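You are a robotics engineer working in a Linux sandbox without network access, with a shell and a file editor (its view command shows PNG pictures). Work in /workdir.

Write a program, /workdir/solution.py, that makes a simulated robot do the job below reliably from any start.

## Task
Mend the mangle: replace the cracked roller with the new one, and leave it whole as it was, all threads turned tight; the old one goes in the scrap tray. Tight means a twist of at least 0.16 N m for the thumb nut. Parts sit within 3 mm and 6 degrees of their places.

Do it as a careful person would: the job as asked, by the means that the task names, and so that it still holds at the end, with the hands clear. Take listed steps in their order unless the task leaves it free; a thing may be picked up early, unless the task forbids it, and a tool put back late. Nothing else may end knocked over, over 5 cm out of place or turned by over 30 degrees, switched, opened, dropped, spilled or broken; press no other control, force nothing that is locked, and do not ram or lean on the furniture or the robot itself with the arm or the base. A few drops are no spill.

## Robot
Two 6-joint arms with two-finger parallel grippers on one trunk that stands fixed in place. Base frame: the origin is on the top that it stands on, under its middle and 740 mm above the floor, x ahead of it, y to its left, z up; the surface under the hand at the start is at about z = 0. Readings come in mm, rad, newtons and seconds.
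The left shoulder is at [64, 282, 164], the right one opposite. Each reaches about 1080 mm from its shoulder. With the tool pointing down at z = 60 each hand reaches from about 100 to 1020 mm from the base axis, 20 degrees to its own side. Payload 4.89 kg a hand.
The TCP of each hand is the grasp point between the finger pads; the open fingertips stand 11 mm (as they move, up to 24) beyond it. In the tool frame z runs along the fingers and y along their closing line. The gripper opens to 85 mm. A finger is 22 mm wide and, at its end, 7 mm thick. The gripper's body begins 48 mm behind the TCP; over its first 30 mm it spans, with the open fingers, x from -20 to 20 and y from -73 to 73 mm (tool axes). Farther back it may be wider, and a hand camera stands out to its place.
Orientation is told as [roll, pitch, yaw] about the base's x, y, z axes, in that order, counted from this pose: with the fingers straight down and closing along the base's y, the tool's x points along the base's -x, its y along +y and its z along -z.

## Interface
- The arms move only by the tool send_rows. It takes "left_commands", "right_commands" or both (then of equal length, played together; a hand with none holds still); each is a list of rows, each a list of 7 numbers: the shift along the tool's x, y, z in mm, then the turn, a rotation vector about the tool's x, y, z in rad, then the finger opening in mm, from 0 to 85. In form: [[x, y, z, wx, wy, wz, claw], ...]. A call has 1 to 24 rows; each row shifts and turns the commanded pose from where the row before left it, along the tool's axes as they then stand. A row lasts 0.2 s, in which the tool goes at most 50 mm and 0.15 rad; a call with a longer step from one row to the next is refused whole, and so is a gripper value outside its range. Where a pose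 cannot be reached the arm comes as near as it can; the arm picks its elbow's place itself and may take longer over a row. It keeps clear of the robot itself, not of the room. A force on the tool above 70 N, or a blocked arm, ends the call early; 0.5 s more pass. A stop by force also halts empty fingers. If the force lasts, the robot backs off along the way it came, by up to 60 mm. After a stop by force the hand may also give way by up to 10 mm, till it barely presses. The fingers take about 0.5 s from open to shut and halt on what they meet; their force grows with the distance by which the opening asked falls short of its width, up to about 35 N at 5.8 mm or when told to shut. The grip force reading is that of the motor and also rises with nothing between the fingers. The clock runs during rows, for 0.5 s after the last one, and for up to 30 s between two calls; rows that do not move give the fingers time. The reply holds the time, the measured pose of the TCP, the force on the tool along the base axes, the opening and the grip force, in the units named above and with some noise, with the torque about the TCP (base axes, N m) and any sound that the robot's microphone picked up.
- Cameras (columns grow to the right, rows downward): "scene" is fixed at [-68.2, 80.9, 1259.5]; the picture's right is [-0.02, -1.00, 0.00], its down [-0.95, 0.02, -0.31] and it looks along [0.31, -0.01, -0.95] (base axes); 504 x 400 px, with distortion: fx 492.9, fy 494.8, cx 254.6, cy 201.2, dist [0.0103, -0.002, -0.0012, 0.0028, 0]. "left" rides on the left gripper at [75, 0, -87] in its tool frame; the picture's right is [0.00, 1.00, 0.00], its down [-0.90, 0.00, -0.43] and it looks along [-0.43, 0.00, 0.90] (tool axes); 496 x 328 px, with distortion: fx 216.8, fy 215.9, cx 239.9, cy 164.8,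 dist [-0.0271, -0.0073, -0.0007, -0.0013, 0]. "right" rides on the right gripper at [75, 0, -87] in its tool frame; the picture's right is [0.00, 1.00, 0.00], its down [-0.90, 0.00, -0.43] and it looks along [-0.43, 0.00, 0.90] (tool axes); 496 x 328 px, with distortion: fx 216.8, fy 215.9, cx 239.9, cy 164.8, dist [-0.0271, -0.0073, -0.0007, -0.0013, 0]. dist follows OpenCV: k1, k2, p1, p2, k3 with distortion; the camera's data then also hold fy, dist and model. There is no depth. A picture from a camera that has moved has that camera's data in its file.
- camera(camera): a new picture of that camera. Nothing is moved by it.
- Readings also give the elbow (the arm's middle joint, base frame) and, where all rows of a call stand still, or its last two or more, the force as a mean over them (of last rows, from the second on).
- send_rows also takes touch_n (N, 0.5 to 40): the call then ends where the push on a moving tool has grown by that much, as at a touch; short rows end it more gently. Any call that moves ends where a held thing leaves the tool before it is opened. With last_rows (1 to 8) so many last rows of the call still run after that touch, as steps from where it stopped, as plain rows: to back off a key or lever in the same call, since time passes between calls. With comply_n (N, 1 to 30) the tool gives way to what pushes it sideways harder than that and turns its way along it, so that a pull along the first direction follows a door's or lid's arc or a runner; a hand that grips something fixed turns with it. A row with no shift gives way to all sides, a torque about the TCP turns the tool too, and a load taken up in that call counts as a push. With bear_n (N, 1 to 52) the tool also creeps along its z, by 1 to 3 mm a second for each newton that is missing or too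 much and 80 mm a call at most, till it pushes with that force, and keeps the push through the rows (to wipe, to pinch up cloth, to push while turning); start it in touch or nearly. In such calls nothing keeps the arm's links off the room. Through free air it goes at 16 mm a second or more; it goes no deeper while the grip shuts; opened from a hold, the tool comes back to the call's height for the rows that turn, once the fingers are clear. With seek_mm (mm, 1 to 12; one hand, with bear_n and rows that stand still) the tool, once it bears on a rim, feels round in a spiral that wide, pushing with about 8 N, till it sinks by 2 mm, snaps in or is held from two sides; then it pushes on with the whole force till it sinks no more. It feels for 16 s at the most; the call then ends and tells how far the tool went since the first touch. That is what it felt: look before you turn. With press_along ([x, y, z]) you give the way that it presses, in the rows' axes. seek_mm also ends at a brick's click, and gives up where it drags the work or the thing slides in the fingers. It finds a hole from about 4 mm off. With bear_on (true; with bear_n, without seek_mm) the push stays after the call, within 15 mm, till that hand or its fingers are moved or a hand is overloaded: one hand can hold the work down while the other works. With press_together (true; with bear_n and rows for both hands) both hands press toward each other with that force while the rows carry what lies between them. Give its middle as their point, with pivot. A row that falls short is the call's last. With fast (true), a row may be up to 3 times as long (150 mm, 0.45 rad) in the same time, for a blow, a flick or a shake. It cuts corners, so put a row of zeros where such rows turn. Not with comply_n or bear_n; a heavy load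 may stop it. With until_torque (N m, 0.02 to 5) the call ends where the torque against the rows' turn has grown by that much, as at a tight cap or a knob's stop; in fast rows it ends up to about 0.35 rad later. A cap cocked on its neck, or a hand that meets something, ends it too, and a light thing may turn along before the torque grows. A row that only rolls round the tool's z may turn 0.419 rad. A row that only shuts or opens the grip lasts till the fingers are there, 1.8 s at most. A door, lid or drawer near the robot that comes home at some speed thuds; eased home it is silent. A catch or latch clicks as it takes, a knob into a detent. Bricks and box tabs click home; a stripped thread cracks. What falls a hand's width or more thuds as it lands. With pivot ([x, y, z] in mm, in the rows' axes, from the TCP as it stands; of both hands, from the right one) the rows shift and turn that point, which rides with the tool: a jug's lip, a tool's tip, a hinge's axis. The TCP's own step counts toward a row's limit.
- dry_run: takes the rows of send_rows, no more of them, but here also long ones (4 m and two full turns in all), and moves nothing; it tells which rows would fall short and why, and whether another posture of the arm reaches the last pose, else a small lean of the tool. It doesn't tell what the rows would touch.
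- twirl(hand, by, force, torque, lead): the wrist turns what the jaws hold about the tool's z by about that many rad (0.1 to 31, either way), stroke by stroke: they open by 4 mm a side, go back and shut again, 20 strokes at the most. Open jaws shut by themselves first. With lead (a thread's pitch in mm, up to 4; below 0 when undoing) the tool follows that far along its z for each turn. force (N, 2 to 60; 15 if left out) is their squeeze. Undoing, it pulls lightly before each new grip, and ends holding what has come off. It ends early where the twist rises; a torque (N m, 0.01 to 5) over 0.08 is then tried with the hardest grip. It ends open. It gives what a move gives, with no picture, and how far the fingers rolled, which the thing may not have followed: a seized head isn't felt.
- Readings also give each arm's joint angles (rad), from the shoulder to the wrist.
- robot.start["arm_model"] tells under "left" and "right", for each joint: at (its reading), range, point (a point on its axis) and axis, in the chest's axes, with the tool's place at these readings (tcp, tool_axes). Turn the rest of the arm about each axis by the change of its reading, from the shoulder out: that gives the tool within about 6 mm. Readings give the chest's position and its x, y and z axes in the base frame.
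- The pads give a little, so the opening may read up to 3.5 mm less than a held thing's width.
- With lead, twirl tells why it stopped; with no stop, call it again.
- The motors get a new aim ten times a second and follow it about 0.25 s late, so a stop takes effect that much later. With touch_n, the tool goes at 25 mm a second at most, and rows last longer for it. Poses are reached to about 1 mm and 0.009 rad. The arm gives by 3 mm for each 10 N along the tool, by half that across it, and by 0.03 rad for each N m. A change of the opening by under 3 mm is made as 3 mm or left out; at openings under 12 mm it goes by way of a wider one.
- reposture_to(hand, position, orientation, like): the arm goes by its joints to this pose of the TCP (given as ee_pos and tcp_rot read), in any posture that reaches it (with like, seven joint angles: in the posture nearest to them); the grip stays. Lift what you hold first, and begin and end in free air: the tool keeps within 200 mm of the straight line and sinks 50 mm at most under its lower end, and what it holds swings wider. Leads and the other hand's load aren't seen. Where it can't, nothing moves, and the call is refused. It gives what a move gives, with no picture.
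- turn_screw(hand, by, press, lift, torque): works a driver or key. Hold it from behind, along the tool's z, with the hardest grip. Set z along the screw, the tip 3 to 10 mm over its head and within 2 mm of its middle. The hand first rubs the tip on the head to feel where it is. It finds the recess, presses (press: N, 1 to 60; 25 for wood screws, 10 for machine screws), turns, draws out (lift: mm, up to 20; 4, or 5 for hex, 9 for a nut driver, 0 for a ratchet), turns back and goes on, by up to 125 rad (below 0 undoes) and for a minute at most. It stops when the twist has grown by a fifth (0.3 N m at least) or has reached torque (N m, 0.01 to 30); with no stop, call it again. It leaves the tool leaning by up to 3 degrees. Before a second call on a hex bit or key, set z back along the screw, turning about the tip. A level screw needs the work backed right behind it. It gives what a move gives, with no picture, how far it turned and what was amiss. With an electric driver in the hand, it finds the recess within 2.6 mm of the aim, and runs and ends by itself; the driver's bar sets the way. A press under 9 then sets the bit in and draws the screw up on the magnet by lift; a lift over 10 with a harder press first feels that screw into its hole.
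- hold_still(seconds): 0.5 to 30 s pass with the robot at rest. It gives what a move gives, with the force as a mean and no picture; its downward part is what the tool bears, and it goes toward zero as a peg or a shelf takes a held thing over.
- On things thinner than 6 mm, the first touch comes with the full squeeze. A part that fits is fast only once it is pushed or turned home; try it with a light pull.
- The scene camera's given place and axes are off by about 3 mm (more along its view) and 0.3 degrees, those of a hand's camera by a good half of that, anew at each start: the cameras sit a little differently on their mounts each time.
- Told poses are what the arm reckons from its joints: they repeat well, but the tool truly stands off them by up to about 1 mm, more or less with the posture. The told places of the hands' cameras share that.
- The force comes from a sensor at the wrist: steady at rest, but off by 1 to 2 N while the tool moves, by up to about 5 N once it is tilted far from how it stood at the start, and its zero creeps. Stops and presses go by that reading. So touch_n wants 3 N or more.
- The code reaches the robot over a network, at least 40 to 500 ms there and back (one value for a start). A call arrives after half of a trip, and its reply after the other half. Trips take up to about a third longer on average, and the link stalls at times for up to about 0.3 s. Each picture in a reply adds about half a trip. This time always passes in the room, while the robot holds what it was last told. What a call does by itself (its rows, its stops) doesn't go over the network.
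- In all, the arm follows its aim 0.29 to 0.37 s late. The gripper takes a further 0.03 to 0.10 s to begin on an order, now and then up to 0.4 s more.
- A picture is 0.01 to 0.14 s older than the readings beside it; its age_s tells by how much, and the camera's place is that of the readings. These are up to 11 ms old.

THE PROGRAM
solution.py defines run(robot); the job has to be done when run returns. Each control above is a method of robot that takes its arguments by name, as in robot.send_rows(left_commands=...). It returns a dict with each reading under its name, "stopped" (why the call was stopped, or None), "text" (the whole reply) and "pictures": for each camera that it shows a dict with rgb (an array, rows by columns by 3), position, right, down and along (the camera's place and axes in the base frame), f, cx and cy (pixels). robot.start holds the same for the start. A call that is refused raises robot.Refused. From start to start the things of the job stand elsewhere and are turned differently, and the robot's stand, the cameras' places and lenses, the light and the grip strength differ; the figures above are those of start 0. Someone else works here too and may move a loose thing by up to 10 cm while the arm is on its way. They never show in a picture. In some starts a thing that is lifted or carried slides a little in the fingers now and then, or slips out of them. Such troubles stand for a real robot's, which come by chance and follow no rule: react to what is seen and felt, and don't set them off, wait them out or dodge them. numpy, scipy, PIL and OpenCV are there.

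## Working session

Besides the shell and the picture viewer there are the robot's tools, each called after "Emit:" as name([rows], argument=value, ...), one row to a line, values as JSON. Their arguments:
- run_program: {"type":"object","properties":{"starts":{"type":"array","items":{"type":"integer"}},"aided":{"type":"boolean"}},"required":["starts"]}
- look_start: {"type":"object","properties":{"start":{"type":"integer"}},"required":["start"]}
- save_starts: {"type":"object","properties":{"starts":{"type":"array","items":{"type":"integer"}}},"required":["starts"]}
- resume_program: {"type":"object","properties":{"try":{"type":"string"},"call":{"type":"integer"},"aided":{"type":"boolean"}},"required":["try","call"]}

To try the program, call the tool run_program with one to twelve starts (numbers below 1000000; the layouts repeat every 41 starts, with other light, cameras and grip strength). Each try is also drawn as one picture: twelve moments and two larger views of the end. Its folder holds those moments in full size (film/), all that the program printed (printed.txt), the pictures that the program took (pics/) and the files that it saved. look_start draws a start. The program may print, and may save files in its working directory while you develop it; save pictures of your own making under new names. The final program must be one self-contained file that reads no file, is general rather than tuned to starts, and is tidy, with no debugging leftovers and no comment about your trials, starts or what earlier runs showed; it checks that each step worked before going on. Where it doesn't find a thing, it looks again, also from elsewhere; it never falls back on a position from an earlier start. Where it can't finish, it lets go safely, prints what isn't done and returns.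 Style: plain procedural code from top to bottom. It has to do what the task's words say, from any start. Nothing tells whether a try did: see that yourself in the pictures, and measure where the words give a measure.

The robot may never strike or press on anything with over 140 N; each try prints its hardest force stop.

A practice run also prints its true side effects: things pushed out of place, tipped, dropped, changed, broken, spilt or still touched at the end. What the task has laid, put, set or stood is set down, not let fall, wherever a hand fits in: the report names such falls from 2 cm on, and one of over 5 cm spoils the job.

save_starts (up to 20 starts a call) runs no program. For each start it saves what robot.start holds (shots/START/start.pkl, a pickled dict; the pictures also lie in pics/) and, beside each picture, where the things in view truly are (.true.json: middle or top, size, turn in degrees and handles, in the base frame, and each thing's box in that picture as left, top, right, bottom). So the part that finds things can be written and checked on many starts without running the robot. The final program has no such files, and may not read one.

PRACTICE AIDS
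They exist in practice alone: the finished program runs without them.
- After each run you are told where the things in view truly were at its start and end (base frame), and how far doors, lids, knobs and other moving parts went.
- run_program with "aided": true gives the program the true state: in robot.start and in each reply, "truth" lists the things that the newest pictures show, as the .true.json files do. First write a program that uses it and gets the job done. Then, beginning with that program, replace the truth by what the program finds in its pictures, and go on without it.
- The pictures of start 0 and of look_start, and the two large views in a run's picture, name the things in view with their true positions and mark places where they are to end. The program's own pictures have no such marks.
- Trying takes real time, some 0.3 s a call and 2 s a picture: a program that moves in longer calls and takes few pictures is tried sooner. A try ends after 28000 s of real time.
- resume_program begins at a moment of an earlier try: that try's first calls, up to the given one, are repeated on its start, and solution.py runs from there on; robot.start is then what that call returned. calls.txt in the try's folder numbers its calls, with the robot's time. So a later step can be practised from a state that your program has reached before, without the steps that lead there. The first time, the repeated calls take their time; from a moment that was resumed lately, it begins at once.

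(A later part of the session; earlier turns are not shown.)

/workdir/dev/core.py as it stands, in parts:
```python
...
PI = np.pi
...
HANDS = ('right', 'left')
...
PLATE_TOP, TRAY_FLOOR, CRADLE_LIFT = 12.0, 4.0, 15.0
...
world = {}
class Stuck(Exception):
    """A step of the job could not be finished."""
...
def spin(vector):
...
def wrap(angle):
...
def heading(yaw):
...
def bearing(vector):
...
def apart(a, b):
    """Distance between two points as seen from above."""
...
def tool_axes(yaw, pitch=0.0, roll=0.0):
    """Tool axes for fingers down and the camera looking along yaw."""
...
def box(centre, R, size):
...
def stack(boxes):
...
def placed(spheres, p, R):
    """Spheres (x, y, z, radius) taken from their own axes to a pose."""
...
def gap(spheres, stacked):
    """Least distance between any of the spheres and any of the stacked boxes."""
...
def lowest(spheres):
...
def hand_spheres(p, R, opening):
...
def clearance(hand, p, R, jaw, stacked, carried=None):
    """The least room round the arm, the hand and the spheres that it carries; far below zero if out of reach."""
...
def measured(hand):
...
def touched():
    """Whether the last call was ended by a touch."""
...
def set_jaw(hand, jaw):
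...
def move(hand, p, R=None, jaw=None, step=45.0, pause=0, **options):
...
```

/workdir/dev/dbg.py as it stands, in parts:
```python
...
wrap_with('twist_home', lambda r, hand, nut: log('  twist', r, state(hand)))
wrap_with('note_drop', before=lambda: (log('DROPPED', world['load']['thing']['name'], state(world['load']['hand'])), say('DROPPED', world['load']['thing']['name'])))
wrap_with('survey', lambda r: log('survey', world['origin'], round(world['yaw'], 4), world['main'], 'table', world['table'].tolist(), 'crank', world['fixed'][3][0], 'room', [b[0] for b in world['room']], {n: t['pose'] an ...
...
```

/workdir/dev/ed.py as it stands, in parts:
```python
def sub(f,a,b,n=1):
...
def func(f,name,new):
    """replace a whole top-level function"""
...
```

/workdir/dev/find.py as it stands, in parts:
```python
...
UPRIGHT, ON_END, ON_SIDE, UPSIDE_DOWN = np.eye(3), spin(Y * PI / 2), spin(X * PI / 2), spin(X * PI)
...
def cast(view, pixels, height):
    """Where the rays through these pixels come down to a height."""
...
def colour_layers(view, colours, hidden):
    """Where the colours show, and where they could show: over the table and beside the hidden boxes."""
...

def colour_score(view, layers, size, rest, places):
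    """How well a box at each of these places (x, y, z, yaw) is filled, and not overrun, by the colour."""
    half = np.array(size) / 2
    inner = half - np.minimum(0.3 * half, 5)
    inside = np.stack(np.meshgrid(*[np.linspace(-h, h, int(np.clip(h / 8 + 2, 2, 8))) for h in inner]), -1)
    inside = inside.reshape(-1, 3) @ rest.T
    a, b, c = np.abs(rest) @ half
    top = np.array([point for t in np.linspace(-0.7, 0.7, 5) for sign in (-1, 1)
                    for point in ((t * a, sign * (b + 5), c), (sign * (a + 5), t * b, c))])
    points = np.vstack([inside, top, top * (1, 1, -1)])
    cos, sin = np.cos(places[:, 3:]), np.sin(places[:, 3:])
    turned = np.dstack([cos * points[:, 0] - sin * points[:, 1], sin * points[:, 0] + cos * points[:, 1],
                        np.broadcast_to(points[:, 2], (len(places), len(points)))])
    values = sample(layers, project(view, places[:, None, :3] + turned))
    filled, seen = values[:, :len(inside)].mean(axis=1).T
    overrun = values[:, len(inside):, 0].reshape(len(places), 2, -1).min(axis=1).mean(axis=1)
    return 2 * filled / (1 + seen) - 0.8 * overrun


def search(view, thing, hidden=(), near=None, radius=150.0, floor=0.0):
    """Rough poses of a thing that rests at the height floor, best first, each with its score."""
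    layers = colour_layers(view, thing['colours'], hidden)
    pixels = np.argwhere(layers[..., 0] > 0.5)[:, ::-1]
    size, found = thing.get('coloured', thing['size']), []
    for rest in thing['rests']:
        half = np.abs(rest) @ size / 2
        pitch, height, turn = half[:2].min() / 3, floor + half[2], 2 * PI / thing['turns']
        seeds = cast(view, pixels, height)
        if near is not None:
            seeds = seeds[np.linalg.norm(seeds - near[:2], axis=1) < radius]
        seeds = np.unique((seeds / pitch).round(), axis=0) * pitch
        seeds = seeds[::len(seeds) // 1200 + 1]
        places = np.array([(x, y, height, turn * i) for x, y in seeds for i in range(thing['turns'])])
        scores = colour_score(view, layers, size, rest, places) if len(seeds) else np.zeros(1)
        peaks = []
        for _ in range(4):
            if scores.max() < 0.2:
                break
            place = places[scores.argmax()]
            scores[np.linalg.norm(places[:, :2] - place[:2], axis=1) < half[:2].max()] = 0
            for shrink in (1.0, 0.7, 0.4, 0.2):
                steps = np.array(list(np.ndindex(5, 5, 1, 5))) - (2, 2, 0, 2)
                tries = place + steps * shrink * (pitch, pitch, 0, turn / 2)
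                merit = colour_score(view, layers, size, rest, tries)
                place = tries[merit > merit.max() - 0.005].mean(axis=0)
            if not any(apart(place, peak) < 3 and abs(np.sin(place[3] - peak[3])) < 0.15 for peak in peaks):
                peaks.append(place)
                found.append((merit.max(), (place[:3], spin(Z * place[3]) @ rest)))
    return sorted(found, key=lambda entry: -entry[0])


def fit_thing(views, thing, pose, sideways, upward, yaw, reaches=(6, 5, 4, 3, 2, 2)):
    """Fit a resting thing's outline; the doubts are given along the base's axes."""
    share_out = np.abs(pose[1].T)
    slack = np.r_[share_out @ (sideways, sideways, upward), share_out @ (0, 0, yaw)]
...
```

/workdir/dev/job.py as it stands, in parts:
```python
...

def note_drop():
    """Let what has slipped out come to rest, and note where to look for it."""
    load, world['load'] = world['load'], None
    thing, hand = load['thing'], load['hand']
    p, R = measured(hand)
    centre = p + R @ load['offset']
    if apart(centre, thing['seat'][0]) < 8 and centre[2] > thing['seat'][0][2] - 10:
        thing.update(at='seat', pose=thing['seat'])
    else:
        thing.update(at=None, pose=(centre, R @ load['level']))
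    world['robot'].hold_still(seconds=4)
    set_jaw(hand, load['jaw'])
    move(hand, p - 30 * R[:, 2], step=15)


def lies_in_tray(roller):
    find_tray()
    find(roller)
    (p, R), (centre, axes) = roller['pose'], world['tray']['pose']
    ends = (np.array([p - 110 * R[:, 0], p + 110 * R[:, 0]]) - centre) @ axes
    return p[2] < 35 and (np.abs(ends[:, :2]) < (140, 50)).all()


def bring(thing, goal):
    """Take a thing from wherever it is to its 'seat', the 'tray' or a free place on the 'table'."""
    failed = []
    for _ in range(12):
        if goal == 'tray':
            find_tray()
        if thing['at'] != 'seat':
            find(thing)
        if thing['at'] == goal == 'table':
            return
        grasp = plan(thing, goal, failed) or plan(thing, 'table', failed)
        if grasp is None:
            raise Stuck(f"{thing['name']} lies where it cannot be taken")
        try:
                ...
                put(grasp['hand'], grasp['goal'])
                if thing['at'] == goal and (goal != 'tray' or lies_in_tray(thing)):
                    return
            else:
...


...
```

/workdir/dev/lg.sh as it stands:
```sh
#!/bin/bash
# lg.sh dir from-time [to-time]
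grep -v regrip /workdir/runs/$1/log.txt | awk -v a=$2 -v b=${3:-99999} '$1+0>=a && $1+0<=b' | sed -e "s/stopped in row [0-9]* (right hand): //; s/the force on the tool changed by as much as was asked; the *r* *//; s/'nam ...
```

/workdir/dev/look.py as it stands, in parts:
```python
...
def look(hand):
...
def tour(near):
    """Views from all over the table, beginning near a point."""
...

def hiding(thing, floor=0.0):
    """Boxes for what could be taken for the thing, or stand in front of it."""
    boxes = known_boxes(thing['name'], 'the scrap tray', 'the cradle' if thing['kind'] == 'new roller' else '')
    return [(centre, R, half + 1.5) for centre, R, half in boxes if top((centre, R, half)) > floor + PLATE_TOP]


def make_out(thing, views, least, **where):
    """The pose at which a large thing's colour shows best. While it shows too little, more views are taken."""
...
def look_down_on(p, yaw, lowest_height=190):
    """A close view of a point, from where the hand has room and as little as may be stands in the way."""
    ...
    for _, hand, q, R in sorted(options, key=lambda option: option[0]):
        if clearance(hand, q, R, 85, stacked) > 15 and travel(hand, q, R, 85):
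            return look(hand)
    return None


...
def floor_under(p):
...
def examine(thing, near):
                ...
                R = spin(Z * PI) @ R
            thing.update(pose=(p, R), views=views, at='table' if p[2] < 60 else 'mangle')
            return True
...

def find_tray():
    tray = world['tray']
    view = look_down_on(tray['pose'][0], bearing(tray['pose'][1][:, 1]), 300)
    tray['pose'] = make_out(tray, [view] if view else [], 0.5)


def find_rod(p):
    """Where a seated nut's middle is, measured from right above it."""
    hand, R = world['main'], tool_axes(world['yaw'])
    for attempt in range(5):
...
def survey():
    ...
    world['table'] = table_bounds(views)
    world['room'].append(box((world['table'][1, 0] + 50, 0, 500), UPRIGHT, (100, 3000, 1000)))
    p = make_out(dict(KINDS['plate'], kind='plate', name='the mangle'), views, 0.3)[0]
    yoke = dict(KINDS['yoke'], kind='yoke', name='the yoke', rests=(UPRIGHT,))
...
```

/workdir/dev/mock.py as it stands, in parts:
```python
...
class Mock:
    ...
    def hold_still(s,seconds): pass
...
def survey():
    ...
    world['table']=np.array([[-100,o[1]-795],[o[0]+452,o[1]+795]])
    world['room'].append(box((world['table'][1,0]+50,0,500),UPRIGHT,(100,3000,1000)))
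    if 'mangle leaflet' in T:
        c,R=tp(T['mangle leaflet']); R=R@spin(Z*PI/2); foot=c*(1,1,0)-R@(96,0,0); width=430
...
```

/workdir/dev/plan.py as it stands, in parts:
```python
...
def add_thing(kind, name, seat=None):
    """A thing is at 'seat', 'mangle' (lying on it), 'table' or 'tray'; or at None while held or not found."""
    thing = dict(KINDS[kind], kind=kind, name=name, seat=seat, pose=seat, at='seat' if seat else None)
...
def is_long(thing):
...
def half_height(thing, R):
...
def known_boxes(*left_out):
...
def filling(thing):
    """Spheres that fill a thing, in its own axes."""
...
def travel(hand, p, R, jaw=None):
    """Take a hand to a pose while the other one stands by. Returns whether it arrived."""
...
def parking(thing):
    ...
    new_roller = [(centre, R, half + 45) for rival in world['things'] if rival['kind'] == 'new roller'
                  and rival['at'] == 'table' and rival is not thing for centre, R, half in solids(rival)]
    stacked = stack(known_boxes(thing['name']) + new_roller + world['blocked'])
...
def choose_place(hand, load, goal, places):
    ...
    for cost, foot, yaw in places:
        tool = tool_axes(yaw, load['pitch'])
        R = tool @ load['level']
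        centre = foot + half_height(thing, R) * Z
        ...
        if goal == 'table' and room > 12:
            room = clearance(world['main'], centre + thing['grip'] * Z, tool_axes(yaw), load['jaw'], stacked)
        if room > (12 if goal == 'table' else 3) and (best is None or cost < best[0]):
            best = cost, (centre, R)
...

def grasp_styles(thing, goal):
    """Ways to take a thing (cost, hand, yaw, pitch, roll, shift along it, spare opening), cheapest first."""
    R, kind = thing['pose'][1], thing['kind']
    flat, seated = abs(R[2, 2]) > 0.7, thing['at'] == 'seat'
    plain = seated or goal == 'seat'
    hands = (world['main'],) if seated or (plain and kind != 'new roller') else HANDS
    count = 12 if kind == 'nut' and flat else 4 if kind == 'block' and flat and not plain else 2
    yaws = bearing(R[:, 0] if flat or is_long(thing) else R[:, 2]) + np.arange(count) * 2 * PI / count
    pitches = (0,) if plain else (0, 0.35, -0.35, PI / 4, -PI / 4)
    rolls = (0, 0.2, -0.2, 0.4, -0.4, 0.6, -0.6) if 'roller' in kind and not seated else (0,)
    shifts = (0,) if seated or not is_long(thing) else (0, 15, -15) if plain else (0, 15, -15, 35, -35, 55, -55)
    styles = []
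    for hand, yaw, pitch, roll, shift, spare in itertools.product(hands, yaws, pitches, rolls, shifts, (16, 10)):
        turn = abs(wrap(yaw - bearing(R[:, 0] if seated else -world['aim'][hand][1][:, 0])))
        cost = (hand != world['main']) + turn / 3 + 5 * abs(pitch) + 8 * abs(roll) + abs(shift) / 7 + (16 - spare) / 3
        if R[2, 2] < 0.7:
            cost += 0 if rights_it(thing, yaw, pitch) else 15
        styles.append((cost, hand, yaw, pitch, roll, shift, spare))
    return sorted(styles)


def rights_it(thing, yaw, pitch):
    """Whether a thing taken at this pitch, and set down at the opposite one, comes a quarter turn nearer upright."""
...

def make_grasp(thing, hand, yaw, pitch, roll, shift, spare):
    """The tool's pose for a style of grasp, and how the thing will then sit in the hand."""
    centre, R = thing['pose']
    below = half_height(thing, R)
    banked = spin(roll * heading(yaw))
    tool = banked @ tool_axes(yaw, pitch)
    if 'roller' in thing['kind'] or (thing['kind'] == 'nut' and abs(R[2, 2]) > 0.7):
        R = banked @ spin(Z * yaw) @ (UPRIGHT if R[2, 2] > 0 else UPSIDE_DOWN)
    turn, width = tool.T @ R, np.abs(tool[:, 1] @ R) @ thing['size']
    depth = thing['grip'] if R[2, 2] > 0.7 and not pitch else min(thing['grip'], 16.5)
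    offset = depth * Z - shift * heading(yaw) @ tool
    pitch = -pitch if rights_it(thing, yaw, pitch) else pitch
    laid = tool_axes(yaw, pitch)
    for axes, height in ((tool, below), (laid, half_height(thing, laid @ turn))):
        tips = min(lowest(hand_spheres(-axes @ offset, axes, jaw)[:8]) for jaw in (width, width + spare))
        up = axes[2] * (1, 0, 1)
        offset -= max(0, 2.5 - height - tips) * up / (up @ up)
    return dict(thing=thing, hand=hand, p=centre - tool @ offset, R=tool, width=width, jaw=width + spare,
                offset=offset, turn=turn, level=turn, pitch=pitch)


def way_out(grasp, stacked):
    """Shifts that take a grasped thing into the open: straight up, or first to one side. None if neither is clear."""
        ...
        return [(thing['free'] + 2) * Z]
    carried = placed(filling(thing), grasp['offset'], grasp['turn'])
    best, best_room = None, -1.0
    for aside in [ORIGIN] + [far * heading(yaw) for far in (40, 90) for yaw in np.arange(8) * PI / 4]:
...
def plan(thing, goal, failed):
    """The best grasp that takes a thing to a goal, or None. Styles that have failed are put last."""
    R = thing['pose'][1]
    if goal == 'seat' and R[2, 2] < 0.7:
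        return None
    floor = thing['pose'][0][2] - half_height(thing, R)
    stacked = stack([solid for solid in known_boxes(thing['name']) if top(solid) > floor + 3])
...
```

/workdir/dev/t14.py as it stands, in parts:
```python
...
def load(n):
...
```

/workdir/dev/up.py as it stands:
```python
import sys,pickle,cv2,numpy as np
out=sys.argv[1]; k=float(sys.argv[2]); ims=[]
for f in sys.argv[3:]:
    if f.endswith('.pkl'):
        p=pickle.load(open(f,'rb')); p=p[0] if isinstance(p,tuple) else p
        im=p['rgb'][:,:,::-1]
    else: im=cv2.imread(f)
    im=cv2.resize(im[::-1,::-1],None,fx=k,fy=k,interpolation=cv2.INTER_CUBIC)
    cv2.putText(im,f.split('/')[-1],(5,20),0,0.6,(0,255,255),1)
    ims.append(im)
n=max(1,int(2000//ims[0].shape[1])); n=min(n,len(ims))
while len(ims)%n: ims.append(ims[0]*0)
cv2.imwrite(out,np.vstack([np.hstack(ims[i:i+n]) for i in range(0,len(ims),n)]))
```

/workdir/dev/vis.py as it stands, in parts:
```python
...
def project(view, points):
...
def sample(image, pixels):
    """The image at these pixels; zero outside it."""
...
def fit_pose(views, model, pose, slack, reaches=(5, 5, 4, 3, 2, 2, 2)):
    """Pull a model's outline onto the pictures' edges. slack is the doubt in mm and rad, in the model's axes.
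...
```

```bash
cd /workdir/dev; W=200 ./lg.sh 019_start17 330 | grep -E "plan|DROP|lay_down|take|Stopped" | head -30
```

```text
340 take p6 True r [298.2, -0.7, 266.5] [-0.002, 0, 1.574] F[-0.2, -0.2, -1.6] op 32.0 
350 lay_down True [530. -82.5 8. ] [-0.2 -0.1 0.2]
354 plan right block table right [ 297.7 -100.6 190.5] [ 0. 0. -90.] jaw 48 off [ 0. 0. 24.5] way [[0, 0, 37]] 0.0s
373 DROPPED right block r [297.9, -100.8, 222.7] [0, 0.001, -1.571] F[-0.5, -0.3, -0.4] op 0.0 
381 plan right block table right [ 297.7 -100.6 190.5] [ 0. 0. -90.] jaw 48 off [ 0. 0. 24.5] way [[0, 0, 37]] 0.0s
392 take p6 True r [297.1, -100.5, 227.1] [-0.004, -0.002, -1.571] F[0, -0.5, -0.7] op 32.0 
410 lay_down True [ 440. -112.5 27. ] [0.6 0.2 1.4]
413 plan left block table right [297.7 99.4 190.5] [ 0. 0. 90.] jaw 48 off [ 0. 0. 24.5] way [[0, 0, 37]] 0.0s
428 take p6 True r [297.2, 99.2, 227.8] [0.002, -0.005, 1.564] F[-0.4, -0.7, -0.7] op 32.0 
434 DROPPED left block r [553.4, 55, 265.2] [0, 0, 0.428] F[-0.4, 0.1, 0.2] op 0.0 
491 plan cracked roller tray right [297.7 -0.6 138. ] [ 0. 0. 90.] jaw 58 off [0. 0. 8.] way [[0, 0, 57]] 0.0s
512 take p13 True r [297.9, -0.8, 194.4] [-0.004, 0.002, 1.574] F[-0.5, 0.1, -4.8] op 41.6 
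523 lay_down True [ 316.3 -345. 25. ] [-0.5 -0.3 -0.2]
545 plan new roller seat right [262.3 203.9 26.3] [ 0. 0. 169.1] jaw 58 off [15. -0. 8.] way [[0, 0, 45]] 0.0s
566 take p17 True [276.9 200.8 19.4] yaw 169.2 z [0. 0. 1.] | err [-0.1 -0.2 -1.6] tyaw 169.0 tilt 0 r [262.2, 203.7, 71.7] [-0.003, 0, 2.953] F[-0.3, 0, -4.6] op 41.6 
588 plan right block seat right [ 439.5 -112.8 51.5] [ 0. 0. 179.9] jaw 48 off [ 0. 0. 24.5] way [[0, 0, 45]] 0.0s
610 take p20 True [ 441. -112.3 27. ] yaw 180.0 z [0. 0. 1.] | err [ 1. -0.3 -0. ] tyaw -180.0 tilt 0 r [441.4, -112, 97.1] [-0.005, 0.005, 3.142] F[-0.2, 0.4, -0.7] op 32.0 
619 DROPPED right block r [361.2, -106.1, 315.5] [-0.002, 0.005, 0.489] F[0.1, 0.1, -0.3] op 0.0 
663 plan right block seat NONE 0.0s
663 plan right block table right [ 692.7 -194.7 27.5] [ -0. -20.1 29.6] jaw 48 off [ 0. 0. 16.5] way [[0, 0, 45]] 0.1s
682 take p26 True [ 698.3 -191.2 12. ] yaw 29.5 z [0.9 0.5 0. ] | err [-0.7 -1.2 -1. ] tyaw -150.0 tilt 90 r [692.9, -194, 72.3] [0, -0.351, 0.521] F[-1, -0.8, -1.1] op 32.0 
690 lay_down True [ 650. -172.5 12. ] [ 0.2 -0.3 0.4]
711 plan right block seat NONE 0.0s
711 plan right block table right [ 650. -172.9 28.5] [0. 0. 0.2] jaw 48 off [ 0. 0. 16.5] way [[0, 0, 45]] 0.0s
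728 take p30 True [ 650.2 -172.9 12. ] yaw 0.0 z [1. 0. 0.] | err [-0.8 -0.9 -1. ] tyaw -180.0 tilt 90 r [650.3, -171.7, 74.1] [0.002, 0.002, 0.004] F[0, -0.1, -0.9] op 31.7 
736 lay_down True [ 650. -172.5 12. ] [-0.1 -0. 0.2]
757 plan right block seat NONE 0.0s
757 plan right block table right [ 649.9 -172.7 28.5] [ 0. 0. -0.4] jaw 48 off [ 0. 0. 16.5] way [[0, 0, 45]] 0.1s
775 take p34 True [ 650.1 -172.7 12. ] yaw -0.6 z [ 1. -0. 0.] | err [-0.9 -0.7 -1. ] tyaw 180.0 tilt 90 r [649.8, -173, 73] [0, -0.002, -0.011] F[-0.4, -0.1, -0.8] op 31.7 
782 lay_down True [ 650. -172.5 12. ] [ 0.2 0.1 -0.2]
```

```bash
cd /workdir/dev; W=200 ./lg.sh 019_start20 440 | grep -E "tray|DROP|Stopped" | head -20;  python3 up.py v.png 1.3 ../runs/019_start20/p0{08,11,14}_*.pkl ../runs/019_start10/p0{09,10}_*.pkl ../runs/019_start12/p010_*.pkl
```

```text
444 make_out p8 scrap tray [ 276. -345. 15.] yaw 0.0 z [0. 0. 1.] | err [-42. -1. 0.] tyaw -90.0 tilt 0
449 plan cracked roller tray left [ 317.2 -345.7 30.2] [0. 0. 0.3] jaw 52 off [0. 0. 8.] way [[0, 0, 45]] 1.3s
484 DROPPED cracked roller l [315.1, -345.4, 108.7] [-0.003, 0.004, 0.002] F[-0.3, 0.4, -0.5] op 0.0 
509 make_out p11 scrap tray [ 356.5 -345. 15. ] yaw 0.0 z [0. 0. 1.] | err [38.5 -1. 0. ] tyaw -90.0 tilt 0
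515 plan cracked roller tray right [ 316.6 -345.4 30.9] [0. 0. 0.] jaw 52 off [0. 0. 8.] way [[0, 0, 45]] 0.4s
547 make_out p14 scrap tray [ 277.9 -345. 15. ] yaw 0.0 z [0. 0. 1.] | err [-41.1 -1. 0. ] tyaw -90.0 tilt 0
558 make_out p16 scrap tray [ 281.8 -345. 15. ] yaw 0.0 z [0. 0. 1.] | err [-37.2 -1. 0. ] tyaw -90.0 tilt 0
564 plan cracked roller tray NONE 68.6s
564 Stopped: cracked roller lies where it cannot be taken. Not done: cracked roller (tray), new roller (seat), right block (seat), left block (seat), yoke (seat), right nut (seat), right nut (tightene
```

View /workdir/dev/v.png

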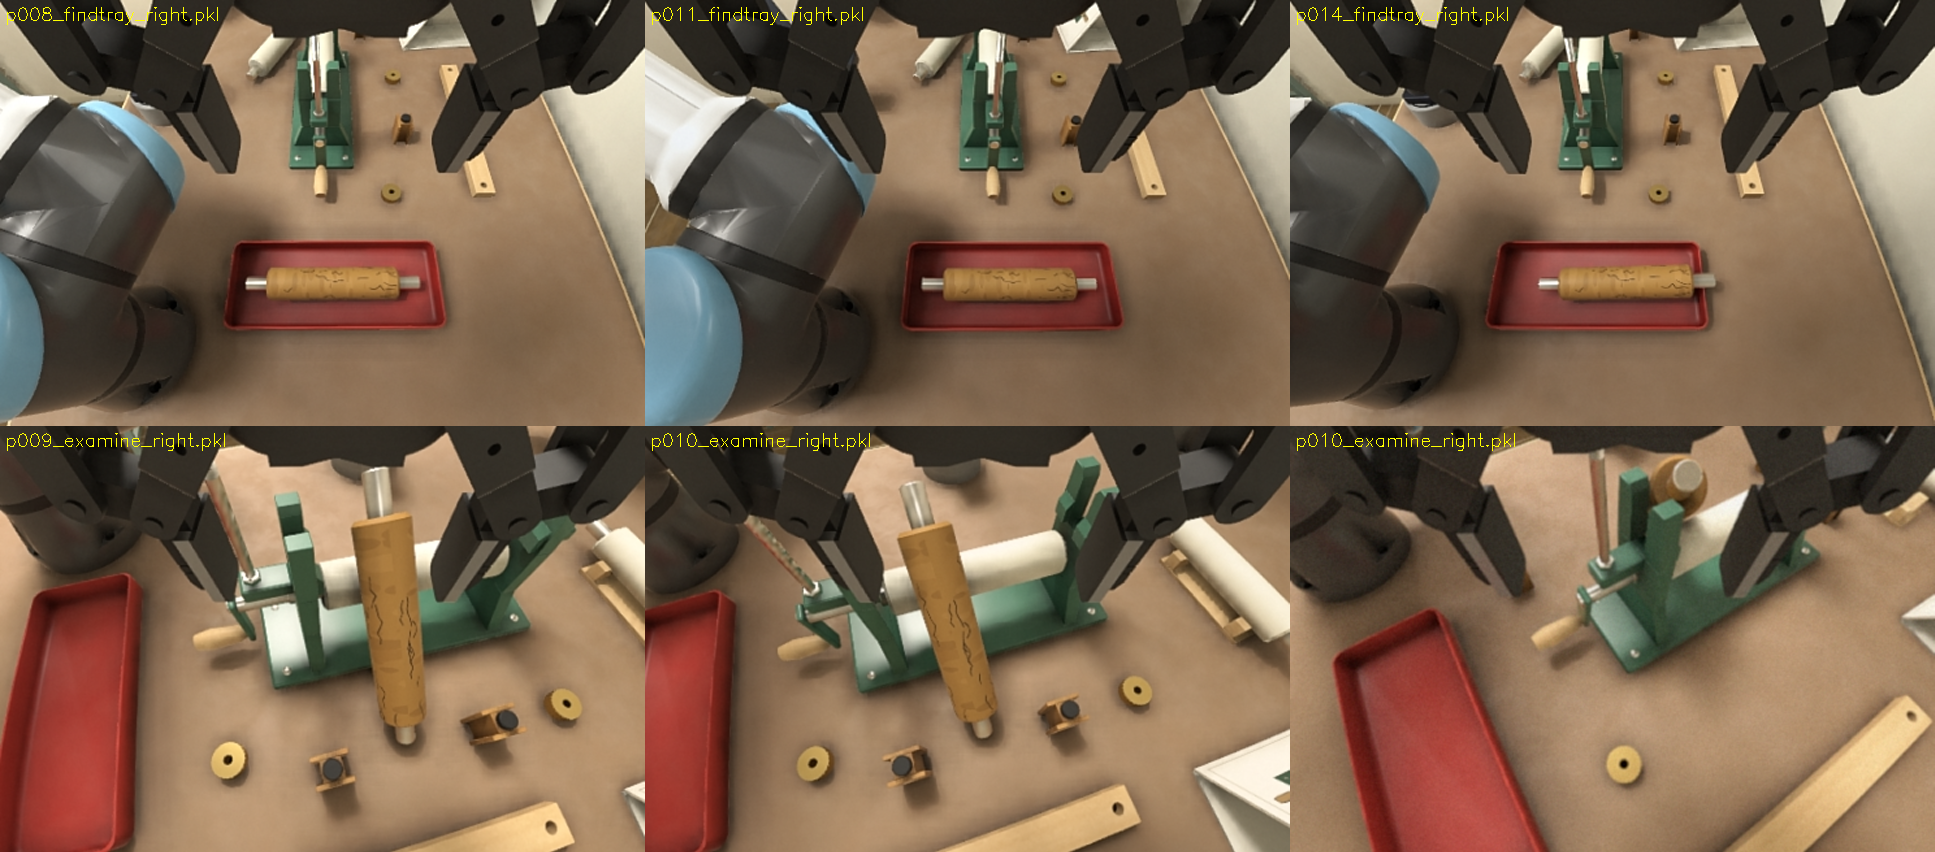

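```bash
cd /workdir/dev; mkdir -p old/v19; cp core.py vis.py mod.py find.py plan.py look.py job.py dbg.py sab.py old/v19/; cat > e1.py <<'E'
from ed import *
func('find.py','colour_score','''
def colour_score(layered, size, rest, places):
    """How well a box at each of these places (x, y, z, slope, yaw) is filled, and not overrun, by the colour."""
    half = np.array(size) / 2
    inner = half - np.minimum(0.3 * half, 5)
    inside = np.stack(np.meshgrid(*[np.linspace(-h, h, int(np.clip(h / 8 + 2, 2, 8))) for h in inner]), -1)
    inside = inside.reshape(-1, 3) @ rest.T
    a, b, c = np.abs(rest) @ half
    top = np.array([point for t in np.linspace(-0.7, 0.7, 5) for sign in (-1, 1)
                    for point in ((t * a, sign * (b + 5), c), (sign * (a + 5), t * b, c))])
    points = np.vstack([inside, top, top * (1, 1, -1)])
    points = places[:, None, :3] + points @ Rotation.from_euler('yz', places[:, 3:]).inv().as_matrix()
    score = 0
    for view, layers in layered:
        values = sample(layers, project(view, points))
        filled, seen = values[:, :len(inside)].mean(axis=1).T
        overrun = values[:, len(inside):, 0].reshape(len(places), 2, -1).min(axis=1).mean(axis=1)
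        score += (2 * filled / (1 + seen) - 0.8 * overrun) / len(layered)
    return score


def best_places(layered, size, rest, places, step):
    """The best few of these places, each refined in ever smaller steps, as scores with poses."""
    if len(places) == 0:
        return []
    scores = np.concatenate([colour_score(layered, size, rest, part)
                             for part in np.array_split(places, len(places) // 5000 + 1)])
    steps = np.array(list(itertools.product(*[np.unique(np.arange(-2, 3) * width) for width in step])))
    peaks, found = [], []
    for _ in range(4):
        if scores.max() < 0.2:
            break
        place = places[scores.argmax()]
        scores[np.linalg.norm(places[:, :3] - place[:3], axis=1) < min((np.abs(rest) @ size)[:2].max() / 2, 45)] = 0
        for shrink in (1.0, 0.7, 0.4, 0.2):
            tries = place + steps * shrink
            merit = colour_score(layered, size, rest, tries)
            place = tries[merit > merit.max() - 0.005].mean(axis=0)
        if not any(np.linalg.norm((place - peak)[:3]) < 3 and abs(np.sin(place[4] - peak[4])) < 0.15 for peak in peaks):
            peaks.append(place)
            found.append((merit.max(), (place[:3], spin(Z * place[4]) @ spin(Y * place[3]) @ rest)))
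    return found
''')
func('find.py','search','''
def search(view, thing, hidden=(), near=None, radius=150.0, floor=0.0):
    """Rough poses of a thing that rests at the height floor, best first, each with its score."""
    layers = colour_layers(view, thing['colours'], hidden)
    pixels = np.argwhere(layers[..., 0] > 0.5)[:, ::-1]
    size, found = thing.get('coloured', thing['size']), []
    for rest in thing['rests']:
        half = np.abs(rest) @ size / 2
        pitch, height, turn = half[:2].min() / 3, floor + half[2], 2 * PI / thing['turns']
        seeds = cast(view, pixels, height)
        if near is not None:
            seeds = seeds[np.linalg.norm(seeds - near[:2], axis=1) < radius]
        seeds = np.unique((seeds / pitch).round(), axis=0) * pitch
        places = np.array([(x, y, height, 0, turn * i)
                           for x, y in seeds[::len(seeds) // 1200 + 1] for i in range(thing['turns'])])
        found += best_places([(view, layers)], size, rest, places, (pitch, pitch, 0, 0, turn / 2))
    return sorted(found, key=lambda entry: -entry[0])


def in_the_open(point, thing, stacked):
    """Whether the thing's middle could be at this point without its being inside something else."""
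    return gap(np.array([[*point, min(thing['size']) / 2]]), stacked) > -12


def search_leaning(views, thing, near):
    """Rough poses of a long thing that may lie at any height and slope, from views of several sides."""
    layered = [(view, colour_layers(view, thing['colours'], ())) for view in views]
    grid = np.mgrid[-220:221:12, -220:221:12, 10:260:12].reshape(3, -1).T + near * (1, 1, 0)
    votes = np.mean([sample(layers, project(view, grid))[:, 0] for view, layers in layered], axis=0)
    stacked = stack(known_boxes(thing['name']))
    seeds = [point for point in grid[votes > 0.45] if in_the_open(point, thing, stacked)]
    places = np.array([(*seed, slope, yaw) for seed in seeds[::len(seeds) // 700 + 1]
                       for slope in np.arange(0.1, 1.2, 0.2) for yaw in np.arange(0, 2 * PI, PI / 12.5)])
    return best_places(layered, thing.get('coloured', thing['size']), UPRIGHT, places, (5, 5, 6, 0.06, 0.06))
''')
sub('find.py','''    return gap(np.array([[*point''','''    return gap(np.array([[*point''')

# look.py
func('look.py','hiding','''
def hiding(thing, floor=0.0):
    """Boxes for what could be taken for the thing, or stand in front of it."""
    boxes = known_boxes(thing['name'], 'the scrap tray', 'the cradle' if thing['kind'] == 'new roller' else '')
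    boxes += [box(shoulder * (1, 1, 0.5), UPRIGHT, (140, 140, shoulder[2])) for shoulder in world['shoulder'].values()]
    return [(centre, R, half + 1.5) for centre, R, half in boxes if top((centre, R, half)) > floor + PLATE_TOP]
''')
sub('look.py','''        if clearance(hand, q, R, 85, stacked) > 15 and travel(hand, q, R, 85):
            return look(hand)
    return None''','''        if clearance(hand, q, R, 85, stacked) > 15:
            if travel(hand, q, R, 85):
                return look(hand)
            if touched():
                break
    return None''')
sub('look.py',"at='table' if p[2] < 60 else 'mangle')","at='perch' if floor_under(p) else 'table')")
func('look.py','find','''
def trace(thing, near):
    """Look from four sides for a long thing that has fallen near a point, and may lean on something."""
    stacked = stack(known_boxes(thing['name']))
    for _ in range(3):
        views = [look_down_on(np.r_[near[:2], 60], world['yaw'] + (i + 0.5) * PI / 2, 260) for i in range(4)]
        views = [view for view in views if view]
        if len(views) < 3:
            return False
        rolls = np.arange(4 if thing['kind'] == 'yoke' else 1) * PI / 4
        slack = np.array([8, 6, 6, 0.2 * (len(rolls) > 1), 0.06, 0.06])
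        fits = [fit_pose(views, thing['model'], (p + shift * R[:, 0], R @ spin(roll * X)), slack)
                for score, (p, R) in search_leaning(views, thing, near) if score > 0.3
                for shift in (-12, 0, 12) for roll in rolls]
        fits = [(share, p, R) for (p, R), share in fits if share > 0.2 and in_the_open(p, thing, stacked)]
        if not fits:
            return False
        _, p, R = max(fits, key=lambda fit: fit[0])
        if apart(p, near) < 90:
            rest = ON_SIDE if abs(R[2, 1]) > abs(R[2, 2]) and len(rolls) > 1 else UPRIGHT
            axis = R[:, 0] * np.copysign(1, R[:, 0] @ thing['pose'][1][:, 0])
            R = spin(Z * bearing(axis)) @ spin(-np.arcsin(axis[2]) * Y) @ rest
            thing.update(pose=(p, R), views=views, at='table' if p[2] < thing['size'][2] / 2 + 3 else 'perch')
            return True
        near = p
    return False


def find(thing):
    """Find a loose thing: where it was last, else anywhere on the table."""
    last = thing['pose'][0]
    inspect = trace if is_long(thing) and thing['at'] is None else examine
    thing['at'] = None
    if inspect(thing, last):
        return
    seen = []
    for view in tour(last):
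        for score, (p, _) in search(view, thing, hiding(thing))[:4]:
            if score > 0.45 and sum(apart(p, q) < 25 for q in seen) < 2:
                seen.append(p)
                if inspect(thing, p):
                    return
    raise Stuck(f"{thing['name']} is not to be found")
''')
func('look.py','find_tray','''
def find_tray():
    tray = world['tray']
    view = look_down_on(tray['pose'][0], bearing(tray['pose'][1][:, 1]), 300)
    views = [view] if view else []
    p, R = make_out(tray, views, 0.45)
    tray['pose'] = max((fit_thing(views[-1:], tray, (p + shift * R[:, 0], R), 6, 0, 0.05) for shift in range(-48, 49, 12)),
                       key=lambda fit: fit[1])[0]
''')
sub('look.py','''    world['room'].append(box((world['table'][1, 0] + 50, 0, 500), UPRIGHT, (100, 3000, 1000)))
''','''    far, left = world['table'][1]
    world['room'] += [box((far + 50, 0, 500), UPRIGHT, (100, 3000, 1000)), box((0, left + 50, 500), UPRIGHT, (3000, 100, 1000))]
''')

# plan.py
sub('plan.py',"""A thing is at 'seat', 'mangle' (lying on it), 'table' or 'tray'; or at None while held or not found.""","""A thing is at 'seat', 'table', 'tray' or 'perch' (lying on something); or at None while held or lost.""")
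sub('plan.py',"and rival['at'] == 'table' and rival is not thing","and rival['at'] in ('table', 'perch') and rival is not thing")
sub('plan.py',"        tool = tool_axes(yaw, load['pitch'])\n","        tool = tool_axes(yaw, *load['laid'])\n")
sub('plan.py','''            room = clearance(world['main'], centre + thing['grip'] * Z, tool_axes(yaw), load['jaw'], stacked)
''','''            ready = R[2, 2] > 0.7 or is_long(thing)
            again = tool_axes(yaw) if ready else tool_axes(yaw if R[2, 2] < -0.7 else bearing(R[:, 2]), PI / 4)
            room = min(clearance(world['main'], centre - back * again[:, 2], again, load['jaw'], stacked)
                       for back in ((thing['grip'],) if ready else (30, 130)))
''')
func('plan.py','grasp_styles','''
def grasp_styles(thing, goal):
    """Ways to take a thing (cost, hand, yaw, pitch, roll, shift along it, spare opening), cheapest first."""
    R, kind, long = thing['pose'][1], thing['kind'], is_long(thing)
    flat, seated = abs(R[2, 2]) > 0.7, thing['at'] == 'seat'
    plain = seated or goal == 'seat'
    hands = (world['main'],) if seated or (plain and kind != 'new roller') else HANDS
    count = 12 if kind == 'nut' and flat else 4 if kind == 'block' and flat and not plain else 2
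    yaws = bearing(R[:, 0] if flat or long else R[:, 2]) + np.arange(count) * 2 * PI / count
    pitches = (0,) if plain else (0, 0.35, -0.35) if long else (0, 0.35, -0.35, PI / 4, -PI / 4)
    rolls = (0, 0.2, -0.2, 0.4, -0.4, 0.6, -0.6) if long and not seated and (kind != 'yoke' or not plain) else (0,)
    shifts = (0,) if seated or not long else (0, 15, -15) if plain else (0, 15, -15, 35, -35, 55, -55)
    shifts += (95, -95) * (kind == 'yoke' and not plain)
    styles = []
    for hand, yaw, pitch, roll, shift, spare in itertools.product(hands, yaws, pitches, rolls, shifts, (16, 10)):
        turn = abs(wrap(yaw - bearing(R[:, 0] if seated else -world['aim'][hand][1][:, 0])))
        cost = (hand != world['main']) + turn / 3 + 5 * abs(pitch) + 8 * abs(roll) + abs(shift) / 7 + (16 - spare) / 3
        if R[2, 2] < 0.7 and not long and not rights_it(thing, yaw, pitch):
            cost += 15
        styles.append((cost, hand, yaw, pitch, roll, shift, spare))
    return sorted(styles)
''')
func('plan.py','make_grasp','''
def make_grasp(thing, hand, yaw, pitch, roll, shift, spare):
    """The tool's pose for a style of grasp, how the thing will then sit in the hand, and how it is laid down."""
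    centre, R = thing['pose']
    below = half_height(thing, R)
    sloped = spin(-np.arcsin(R[2, 0]) * heading(bearing(R[:, 0]) + PI / 2)) if is_long(thing) else UPRIGHT
    R, tool = sloped.T @ R, tool_axes(yaw, pitch)
    if 'roller' in thing['kind'] or (thing['kind'] == 'nut' and abs(R[2, 2]) > 0.7):
        R = spin(Z * yaw) @ (UPRIGHT if R[2, 2] > 0 else UPSIDE_DOWN)
    turn, width = tool.T @ R, np.abs(tool[:, 1] @ R) @ thing['size']
    depth = thing['grip'] if R[2, 2] > 0.7 and not pitch else min(thing['grip'], 16.5)
    offset = depth * Z - shift * heading(yaw) @ tool
    tool = sloped @ spin(roll * heading(yaw)) @ tool
    tipped = 0.7 * (is_long(thing) and R[2, 2] < 0.7)
    laid = -pitch if rights_it(thing, yaw, pitch) else pitch, tipped
    for axes, height in ((tool, below), (tool_axes(yaw, *laid), half_height(thing, tool_axes(yaw, *laid) @ turn))):
        tips = min(lowest(hand_spheres(-axes @ offset, axes, jaw)[:8]) for jaw in (width, width + spare))
        up = axes[2] * (1, 0, 1)
        offset -= max(0, 2.5 - height - tips) * up / (up @ up)
    return dict(thing=thing, hand=hand, p=centre - tool @ offset, R=tool, width=width, jaw=width + spare,
                offset=offset, turn=turn, level=turn, laid=laid)
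''')
sub('plan.py','''def way_out(grasp, stacked):''','''def way_out(grasp):''')
sub('plan.py','''    carried = placed(filling(thing), grasp['offset'], grasp['turn'])
    best, best_room''','''    carried, lying = placed(filling(thing), grasp['offset'], grasp['turn']), placed(filling(thing), *thing['pose'])
    stacked = stack([solid for solid in known_boxes(thing['name']) if gap(lying, stack([solid])) > 3])
    best, best_room''')
sub('plan.py',"way_out(grasp, stacked)","way_out(grasp)")
sub('plan.py','''    if goal == 'seat' and R[2, 2] < 0.7:
        return None
''','''    if goal == 'seat' and (R[2, 2] < 0.98 or thing['at'] == 'seat'):
        return None
''')

# job.py
func('job.py','note_drop','''
def note_drop():
    """Let what has slipped out come to rest, and note where to look for it."""
    load, world['load'] = world['load'], None
    thing, hand = load['thing'], load['hand']
    p, R = measured(hand)
    centre, seat = p + R @ load['offset'], thing['seat'][0]
    if not is_long(thing) and apart(centre, seat) < 60 and centre[2] > seat[2] - 10:
        thing.update(at='seat', pose=thing['seat'])
    else:
        thing.update(at=None, pose=(centre, R @ load['level']))
    world['robot'].hold_still(seconds=4)
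    set_jaw(hand, load['jaw'])
    move(hand, p - 30 * R[:, 2], step=15)
''')
func('job.py','lies_in_tray','''
def lies_in_tray(roller):
    (p, R), (centre, axes) = roller['pose'], world['tray']['pose']
    ends = (np.array([p - 110 * R[:, 0], p + 110 * R[:, 0]]) - centre) @ axes
    return (np.abs(ends) < (138, 50, 20)).all()
''')
sub('job.py','''        if thing['at'] == goal == 'table':
            return
''','''        if thing['at'] == goal == 'table' or (goal == 'tray' and lies_in_tray(thing)):
            return
''')
sub('job.py','''                if thing['at'] == goal and (goal != 'tray' or lies_in_tray(thing)):
''','''                if thing['at'] == goal != 'tray':
''')
sub('mock.py','''    world['room'].append(box((world['table'][1,0]+50,0,500),UPRIGHT,(100,3000,1000)))
''','''    far, left = world['table'][1]
    world['room'] += [box((far + 50, 0, 500), UPRIGHT, (100, 3000, 1000)), box((0, left + 50, 500), UPRIGHT, (3000, 100, 1000))]
''')
E
python3 e1.py; ./build.sh; (python3 mock.py $(seq 0 20) > m1.txt 2>&1 &  python3 mock.py $(seq 21 40) > m2.txt 2>&1; wait); cat m1.txt m2.txt | grep -c '!!!!'; cat m1.txt m2.txt | cut -c1-210 | head -50
```

```text
1564 ../solution.py
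0
0 o [298.  50.] right 88/88 [new roller>seat r e[ 0.  0. 23.] off[0. 0. 8.] j58 way[ 0.  0. 45.] 0.0s] park n[ 112. -205.]| n[142.  95.]| y[232. -85.]- b[ 142. -115.]| b[142.   5.]| rows 1288 8s
1 o [ 348. -250.] right 88/-100 [new roller>seat l e[11.  0. -9.] off[-15.  -0.   8.] j58 way[ 0.  0. 45.] 0.1s] (route l [320. 260. 480.]>[380.  -5. 137.] 3 0.3s) (route l [ 348. -265.  183.]>[320. 260. 480.] 
2 o [348.   0.] right 88/88 (route r [348. 100. 228.]>[680. 125.  92.] 3 0.5s) [new roller>seat l e[ 0.  0. -7.] off[0. 0. 8.] j58 way[ 0.  0. 45.] 0.0s] (route r [680. 125.  95.]>[348. 100. 238.] 3 0.6s) park 
3 o [298.   0.] right 88/88 [new roller>seat l e[ 0.  0. 17.] off[0. 0. 8.] j58 way[ 0.  0. 45.] 0.0s] park n[ 112. -205.]| n[142.  65.]| y[232. -55.]- b[142. -85.]| b[352.  65.]| rows 1377 8s
4 o [248. 150.] right 81/88 [new roller>seat r e[-11.   0. -60.] off[-15.   0.   8.] j58 way[ 0.  0. 45.] 0.0s] (route r [325. 332.  74.]>[248. 135. 205.] 3 0.5s) park n[ 132. -175.]| n[192. -55.]| y[312. -85.]
5 o [248. 150.] right 81/88 [new roller>seat r e[23.  0. 96.] off[-0.  0. 13.] j58 way[ 0.  0. 45.] 0.0s] park n[ 132. -175.]| n[132. -85.]| y[ 252. -175.]- b[ 342. -115.]| b[342. -25.]| rows 1204 8s
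6 o [348.  50.] right 88/88 [new roller>seat l e[ 0.  0. 32.] off[-15.   0.   8.] j58 way[ 0.  0. 45.] 0.0s] park n[-118. -205.]| n[122. 185.]| y[152. -55.]- b[ 272. -115.]| b[272.   5.]| rows 1256 8s
7 o [348.  50.] right 88/88 [new roller>seat r e[-23.   0. -82.] off[-0.  0. 13.] j58 way[ 0.  0. 45.] 0.1s] park n[-118. -205.]| n[ 152. -175.]| y[ 272. -205.]- b[-118.  185.]| b[362. -55.]- rows 1197 9s
8 o [298.   0.] right 88/88 (route r [298. 100. 228.]>[620. 215.  92.] 3 0.7s) [new roller>seat l e[0. 0. 6.] off[0. 0. 8.] j58 way[ 0.  0. 45.] 0.0s] park n[ 112. -205.]| n[142.  65.]| y[262. -25.]- b[142. -85
9 o [298.  50.] right 88/88 [new roller>seat r e[-23.   0.  87.] off[15.  0. 13.] j58 way[ 0.  0. 45.] 0.1s] park n[ 112. -205.]| n[142. 125.]| y[232. -85.]- b[ 142. -115.]| b[ 82. 215.]| rows 1267 9s
10 o [298. -50.] right 88/88 [new roller>seat l e[23.  0.  6.] off[-0.  0. 13.] j58 way[ 0.  0. 45.] 0.0s] park n[ 112. -205.]- n[142. 125.]| y[232. -85.]- b[ 142. -115.]| b[142.  35.]| rows 1377 9s
11 o [348.  50.] right 88/88 [new roller>seat r e[23.  0.  9.] off[-15.   0.  13.] j58 way[ 0.  0. 45.] 0.1s] park n[-118. -205.]| n[152. 125.]| y[242. -85.]- b[ 122. -205.]| b[122.  35.]| rows 1196 8s
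12 o [348. -50.] right 88/88 (route r [ 368. -395.  200.]>[370. 371. 200.] 3 0.4s) [new roller>seat r e[0. 0. 2.] off[0. 0. 8.] j58 way[-40.   0.  45.] 0.1s] (route r [330. 371.  74.]>[348. -50. 205.] 3 0.9s) p
13 o [348.  50.] right 88/88 [new roller>seat r e[ 23.   0. -13.] off[-0.  0. 13.] j58 way[ 0.  0. 45.] 0.0s] park n[-118. -205.]| n[152.  95.]| y[242. -85.]- b[ 122. -205.]| b[-118.  155.]| rows 1202 8s
14 o [298. -50.] right 88/88 (route r [298.  50. 228.]>[260. 405.  92.] None 0.7s) [new roller>seat r e[0. 0. 5.] off[0. 0. 8.] j58 way[ 0.  0. 45.] 0.0s] (route r [ 298. -150.  236.]>[260. 405. 200.] 3 0.3s) p
15 o [298.   0.] right 88/88 [new roller>seat r e[-11.   0.  53.] off[0. 0. 8.] j58 way[ 0.  0. 45.] 0.0s] park n[ 112. -205.]| n[142. 125.]| y[232. -85.]- b[ 142. -115.]| b[112. 215.]| rows 1273 8s
16 o [348.  50.] right 88/88 [new roller>seat r e[  0.   0. -74.] off[0. 0. 8.] j58 way[ 0.  0. 45.] 0.0s] park n[-118. -205.]| n[152. -55.]| y[ 272. -175.]- b[ 122. -205.]| b[  2. 215.]- rows 1216 8s
17 o [298.   0.] right 88/88 [new roller>seat r e[  0.   0. -11.] off[-15.   0.   8.] j58 way[ 0.  0. 45.] 0.2s] park n[ 112. -205.]| n[142.  35.]| y[232. -85.]- b[ 142. -115.]| b[352.  35.]| rows 1287 8s
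18 o [ 348. -250.] right 88/-100 [new roller>seat r e[ 0.  0. 17.] off[-15.   0.   8.] j58 way[ 0.  0. 45.] 0.0s] park n[ 152. -205.]| n[152. 125.]| y[272.   5.]- b[152. -85.]| b[152.  35.]| rows 1169 7s
19 o [348.  50.] right 88/88 [new roller>seat l e[-11.   0.  -4.] off[-0.  0.  8.] j58 way[ 0.  0. 45.] 0.2s] park n[-118. -205.]| n[152.  35.]| y[ 242. -145.]- b[ 122. -205.]| b[152. -55.]| rows 1268 8s
20 o [298.   0.] right 88/88 [new roller>seat r e[-23.   0.  66.] off[ 0.  0. 13.] j58 way[ 0.  0. 45.] 0.0s] park n[ 112. -205.]| n[142. 125.]| y[232. -85.]- b[ 142. -115.]| b[ 82. 215.]| rows 1273 8s
21 o [348.  50.] right 88/88 [new roller>seat l e[0. 0. 9.] off[0. 0. 8.] j58 way[ 0.  0. 45.] 0.0s] park n[-118. -205.]| n[152.  65.]| y[ 242. -115.]- b[ 122. -205.]| b[152. -25.]| rows 1262 8s
22 o [348.  50.] right 88/88 [new roller>seat r e[ 0.  0. -6.] off[0. 0. 8.] j58 way[ 0.  0. 45.] 0.0s] park n[-118. -205.]| n[152.  95.]| y[242. -85.]- b[ 122. -205.]| b[122.   5.]| rows 1230 7s
23 o [348.  50.] right 88/88 [new roller>seat l e[-11.   0. -25.] off[-0.  0.  8.] j58 way[ 0.  0. 45.] 0.2s] park n[-118. -205.]| n[152.   5.]| y[272.   5.]- b[ 152. -115.]| b[  92. -205.]| rows 1265 8s
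24 o [348.  50.] right 88/88 [new roller>seat l e[0. 0. 7.] off[0. 0. 8.] j58 way[ 0.  0. 45.] 0.0s] park n[-118. -205.]| n[152.  95.]| y[242. -85.]- b[ 122. -205.]| b[122.   5.]| rows 1300 8s
25 o [298.  50.] right 88/88 [new roller>seat r e[ 0.  0. 35.] off[-15.  -0.   8.] j58 way[ 0.  0. 45.] 0.1s] park n[ 112. -205.]| n[142. 125.]| y[232. -85.]- b[ 142. -115.]| b[142.  35.]| rows 1292 8s
26 o [348.  50.] right 88/88 [new roller>seat l e[  0.   0. -14.] off[0. 0. 8.] j58 way[ 0.  0. 45.] 0.0s] park n[-118. -205.]| n[152.  65.]| y[272. -55.]- b[ 152. -115.]| b[-118.  155.]| rows 1273 8s
27 o [348.  50.] right 88/88 [new roller>seat r e[ 0.  0. 28.] off[0. 0. 8.] j58 way[ 0.  0. 45.] 0.0s] park n[-118. -205.]| n[152.  95.]| y[242. -85.]- b[ 122. -205.]| b[-118.  155.]| rows 1191 8s
28 o [348.  50.] right 88/88 [new roller>seat r e[ 0.  0. 15.] off[0. 0. 8.] j58 way[ 0.  0. 45.] 0.0s] park n[-118. -205.]| n[152. -25.]| y[ 242. -145.]- b[ 122. -205.]| b[ 152. -115.]| rows 1184 8s
29 o [298. -50.] right 88/88 [new roller>seat r e[0. 0. 5.] off[0. 0. 8.] j58 way[ 0.  0. 45.] 0.0s] (route r [335. 369.  74.]>[298. -50. 205.] 3 0.9s) park n[ 112. -205.]- n[142. 125.]| y[232. -85.]- b[ 142. -
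30 o [348. -50.] right 88/88 [new roller>seat none 0.1s] [new roller>table r e[  0.   0. -81.] off[55. -0.  8.] j58 way[ 0.  0. 45.] 0.4s] [new roller>seat r e[ 0.  0. 90.] off[0. 0. 8.] j58 way[ 0.  0. 45.] 0.
31 o [248. 150.] right 81/88 (route r [248. 287. 268.]>[380. 365.  67.] None 0.3s) [new roller>seat r e[  0.   0. -91.] off[0. 0. 8.] j58 way[ 0.  0. 45.] 0.0s] park n[ 102. -205.]| n[132. 215.]| y[ 252. -385.]
32 o [198. 200.] right 47/-100 [new roller>seat none 0.1s] [new roller>table r e[ 0.  0. 80.] off[-35.   0.   8.] j58 way[ 0.  0. 45.] 0.2s] [new roller>seat r e[ 0.  0. 90.] off[0. 0. 8.] j58 way[ 0.  0. 45.] 
33 o [248. 250.] right 33/5 [new roller>seat none 0.1s] [new roller>table r e[ -36.  -16. -173.] off[ 5.  0. 21.] j58 way[ 0.  0. 45.] 0.4s] [new roller>seat r e[ 0. -0. 90.] off[0. 0. 8.] j58 way[ 0.  0. 45.] 
34 o [298.   0.] right 88/88 [new roller>seat l e[0. 0. 6.] off[0. 0. 8.] j58 way[ 0.  0. 45.] 0.0s] park n[ 112. -205.]| n[142. -25.]| y[ 262. -175.]- b[ 142. -115.]| b[352. -25.]| rows 1390 9s
35 o [298. -50.] right 88/88 [new roller>seat r e[ 0.  0. -1.] off[0. 0. 8.] j58 way[ 0.  0. 45.] 0.0s] park n[ 112. -205.]- n[142.  95.]| y[-68. 215.]| b[142. -85.]| b[142.   5.]| rows 1290 9s
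36 o [298.   0.] right 88/88 [new roller>seat l e[0. 0. 9.] off[0. 0. 8.] j58 way[ 0.  0. 45.] 0.0s] park n[ 112. -205.]| n[142.  95.]| y[232. -85.]- b[ 142. -115.]| b[142.   5.]| rows 1402 8s
37 o [248. 250.] right 33/6 [new roller>seat none 0.1s] [new roller>table r e[  0.  20. -75.] off[52.  0. 27.] j58 way[ 0.  0. 45.] 0.5s] [new roller>seat r e[ 0. -0. 90.] off[0. 0. 8.] j58 way[ 0.  0. 45.] 0.0
38 o [ 348. -250.] right 88/-100 [new roller>seat l e[11.  0. 12.] off[0. 0. 8.] j58 way[ 0.  0. 45.] 0.1s] (route l [320. 260. 480.]>[350.  -5. 137.] 3 0.3s) (route l [ 348. -250.  183.]>[320. 260. 480.] 3 0.4
39 o [298.   0.] right 88/88 [new roller>seat r e[-11.   0.   9.] off[-15.   0.   8.] j58 way[ 0. 40. 45.] 0.1s] park n[ 112. -205.]| n[142. -55.]| y[ 262. -175.]- b[ 352. -115.]| b[ 352. -205.]| rows 1274 9s
40 o [348.  50.] right 88/88 [new roller>seat r e[ 23.   0. 174.] off[ 0.  0. 13.] j58 way[-40.   0.  45.] 0.1s] (route r [302. 264.  78.]>[348.  50. 210.] 3 0.5s) park n[-118. -205.]| n[152.  35.]| y[242. -55.
```

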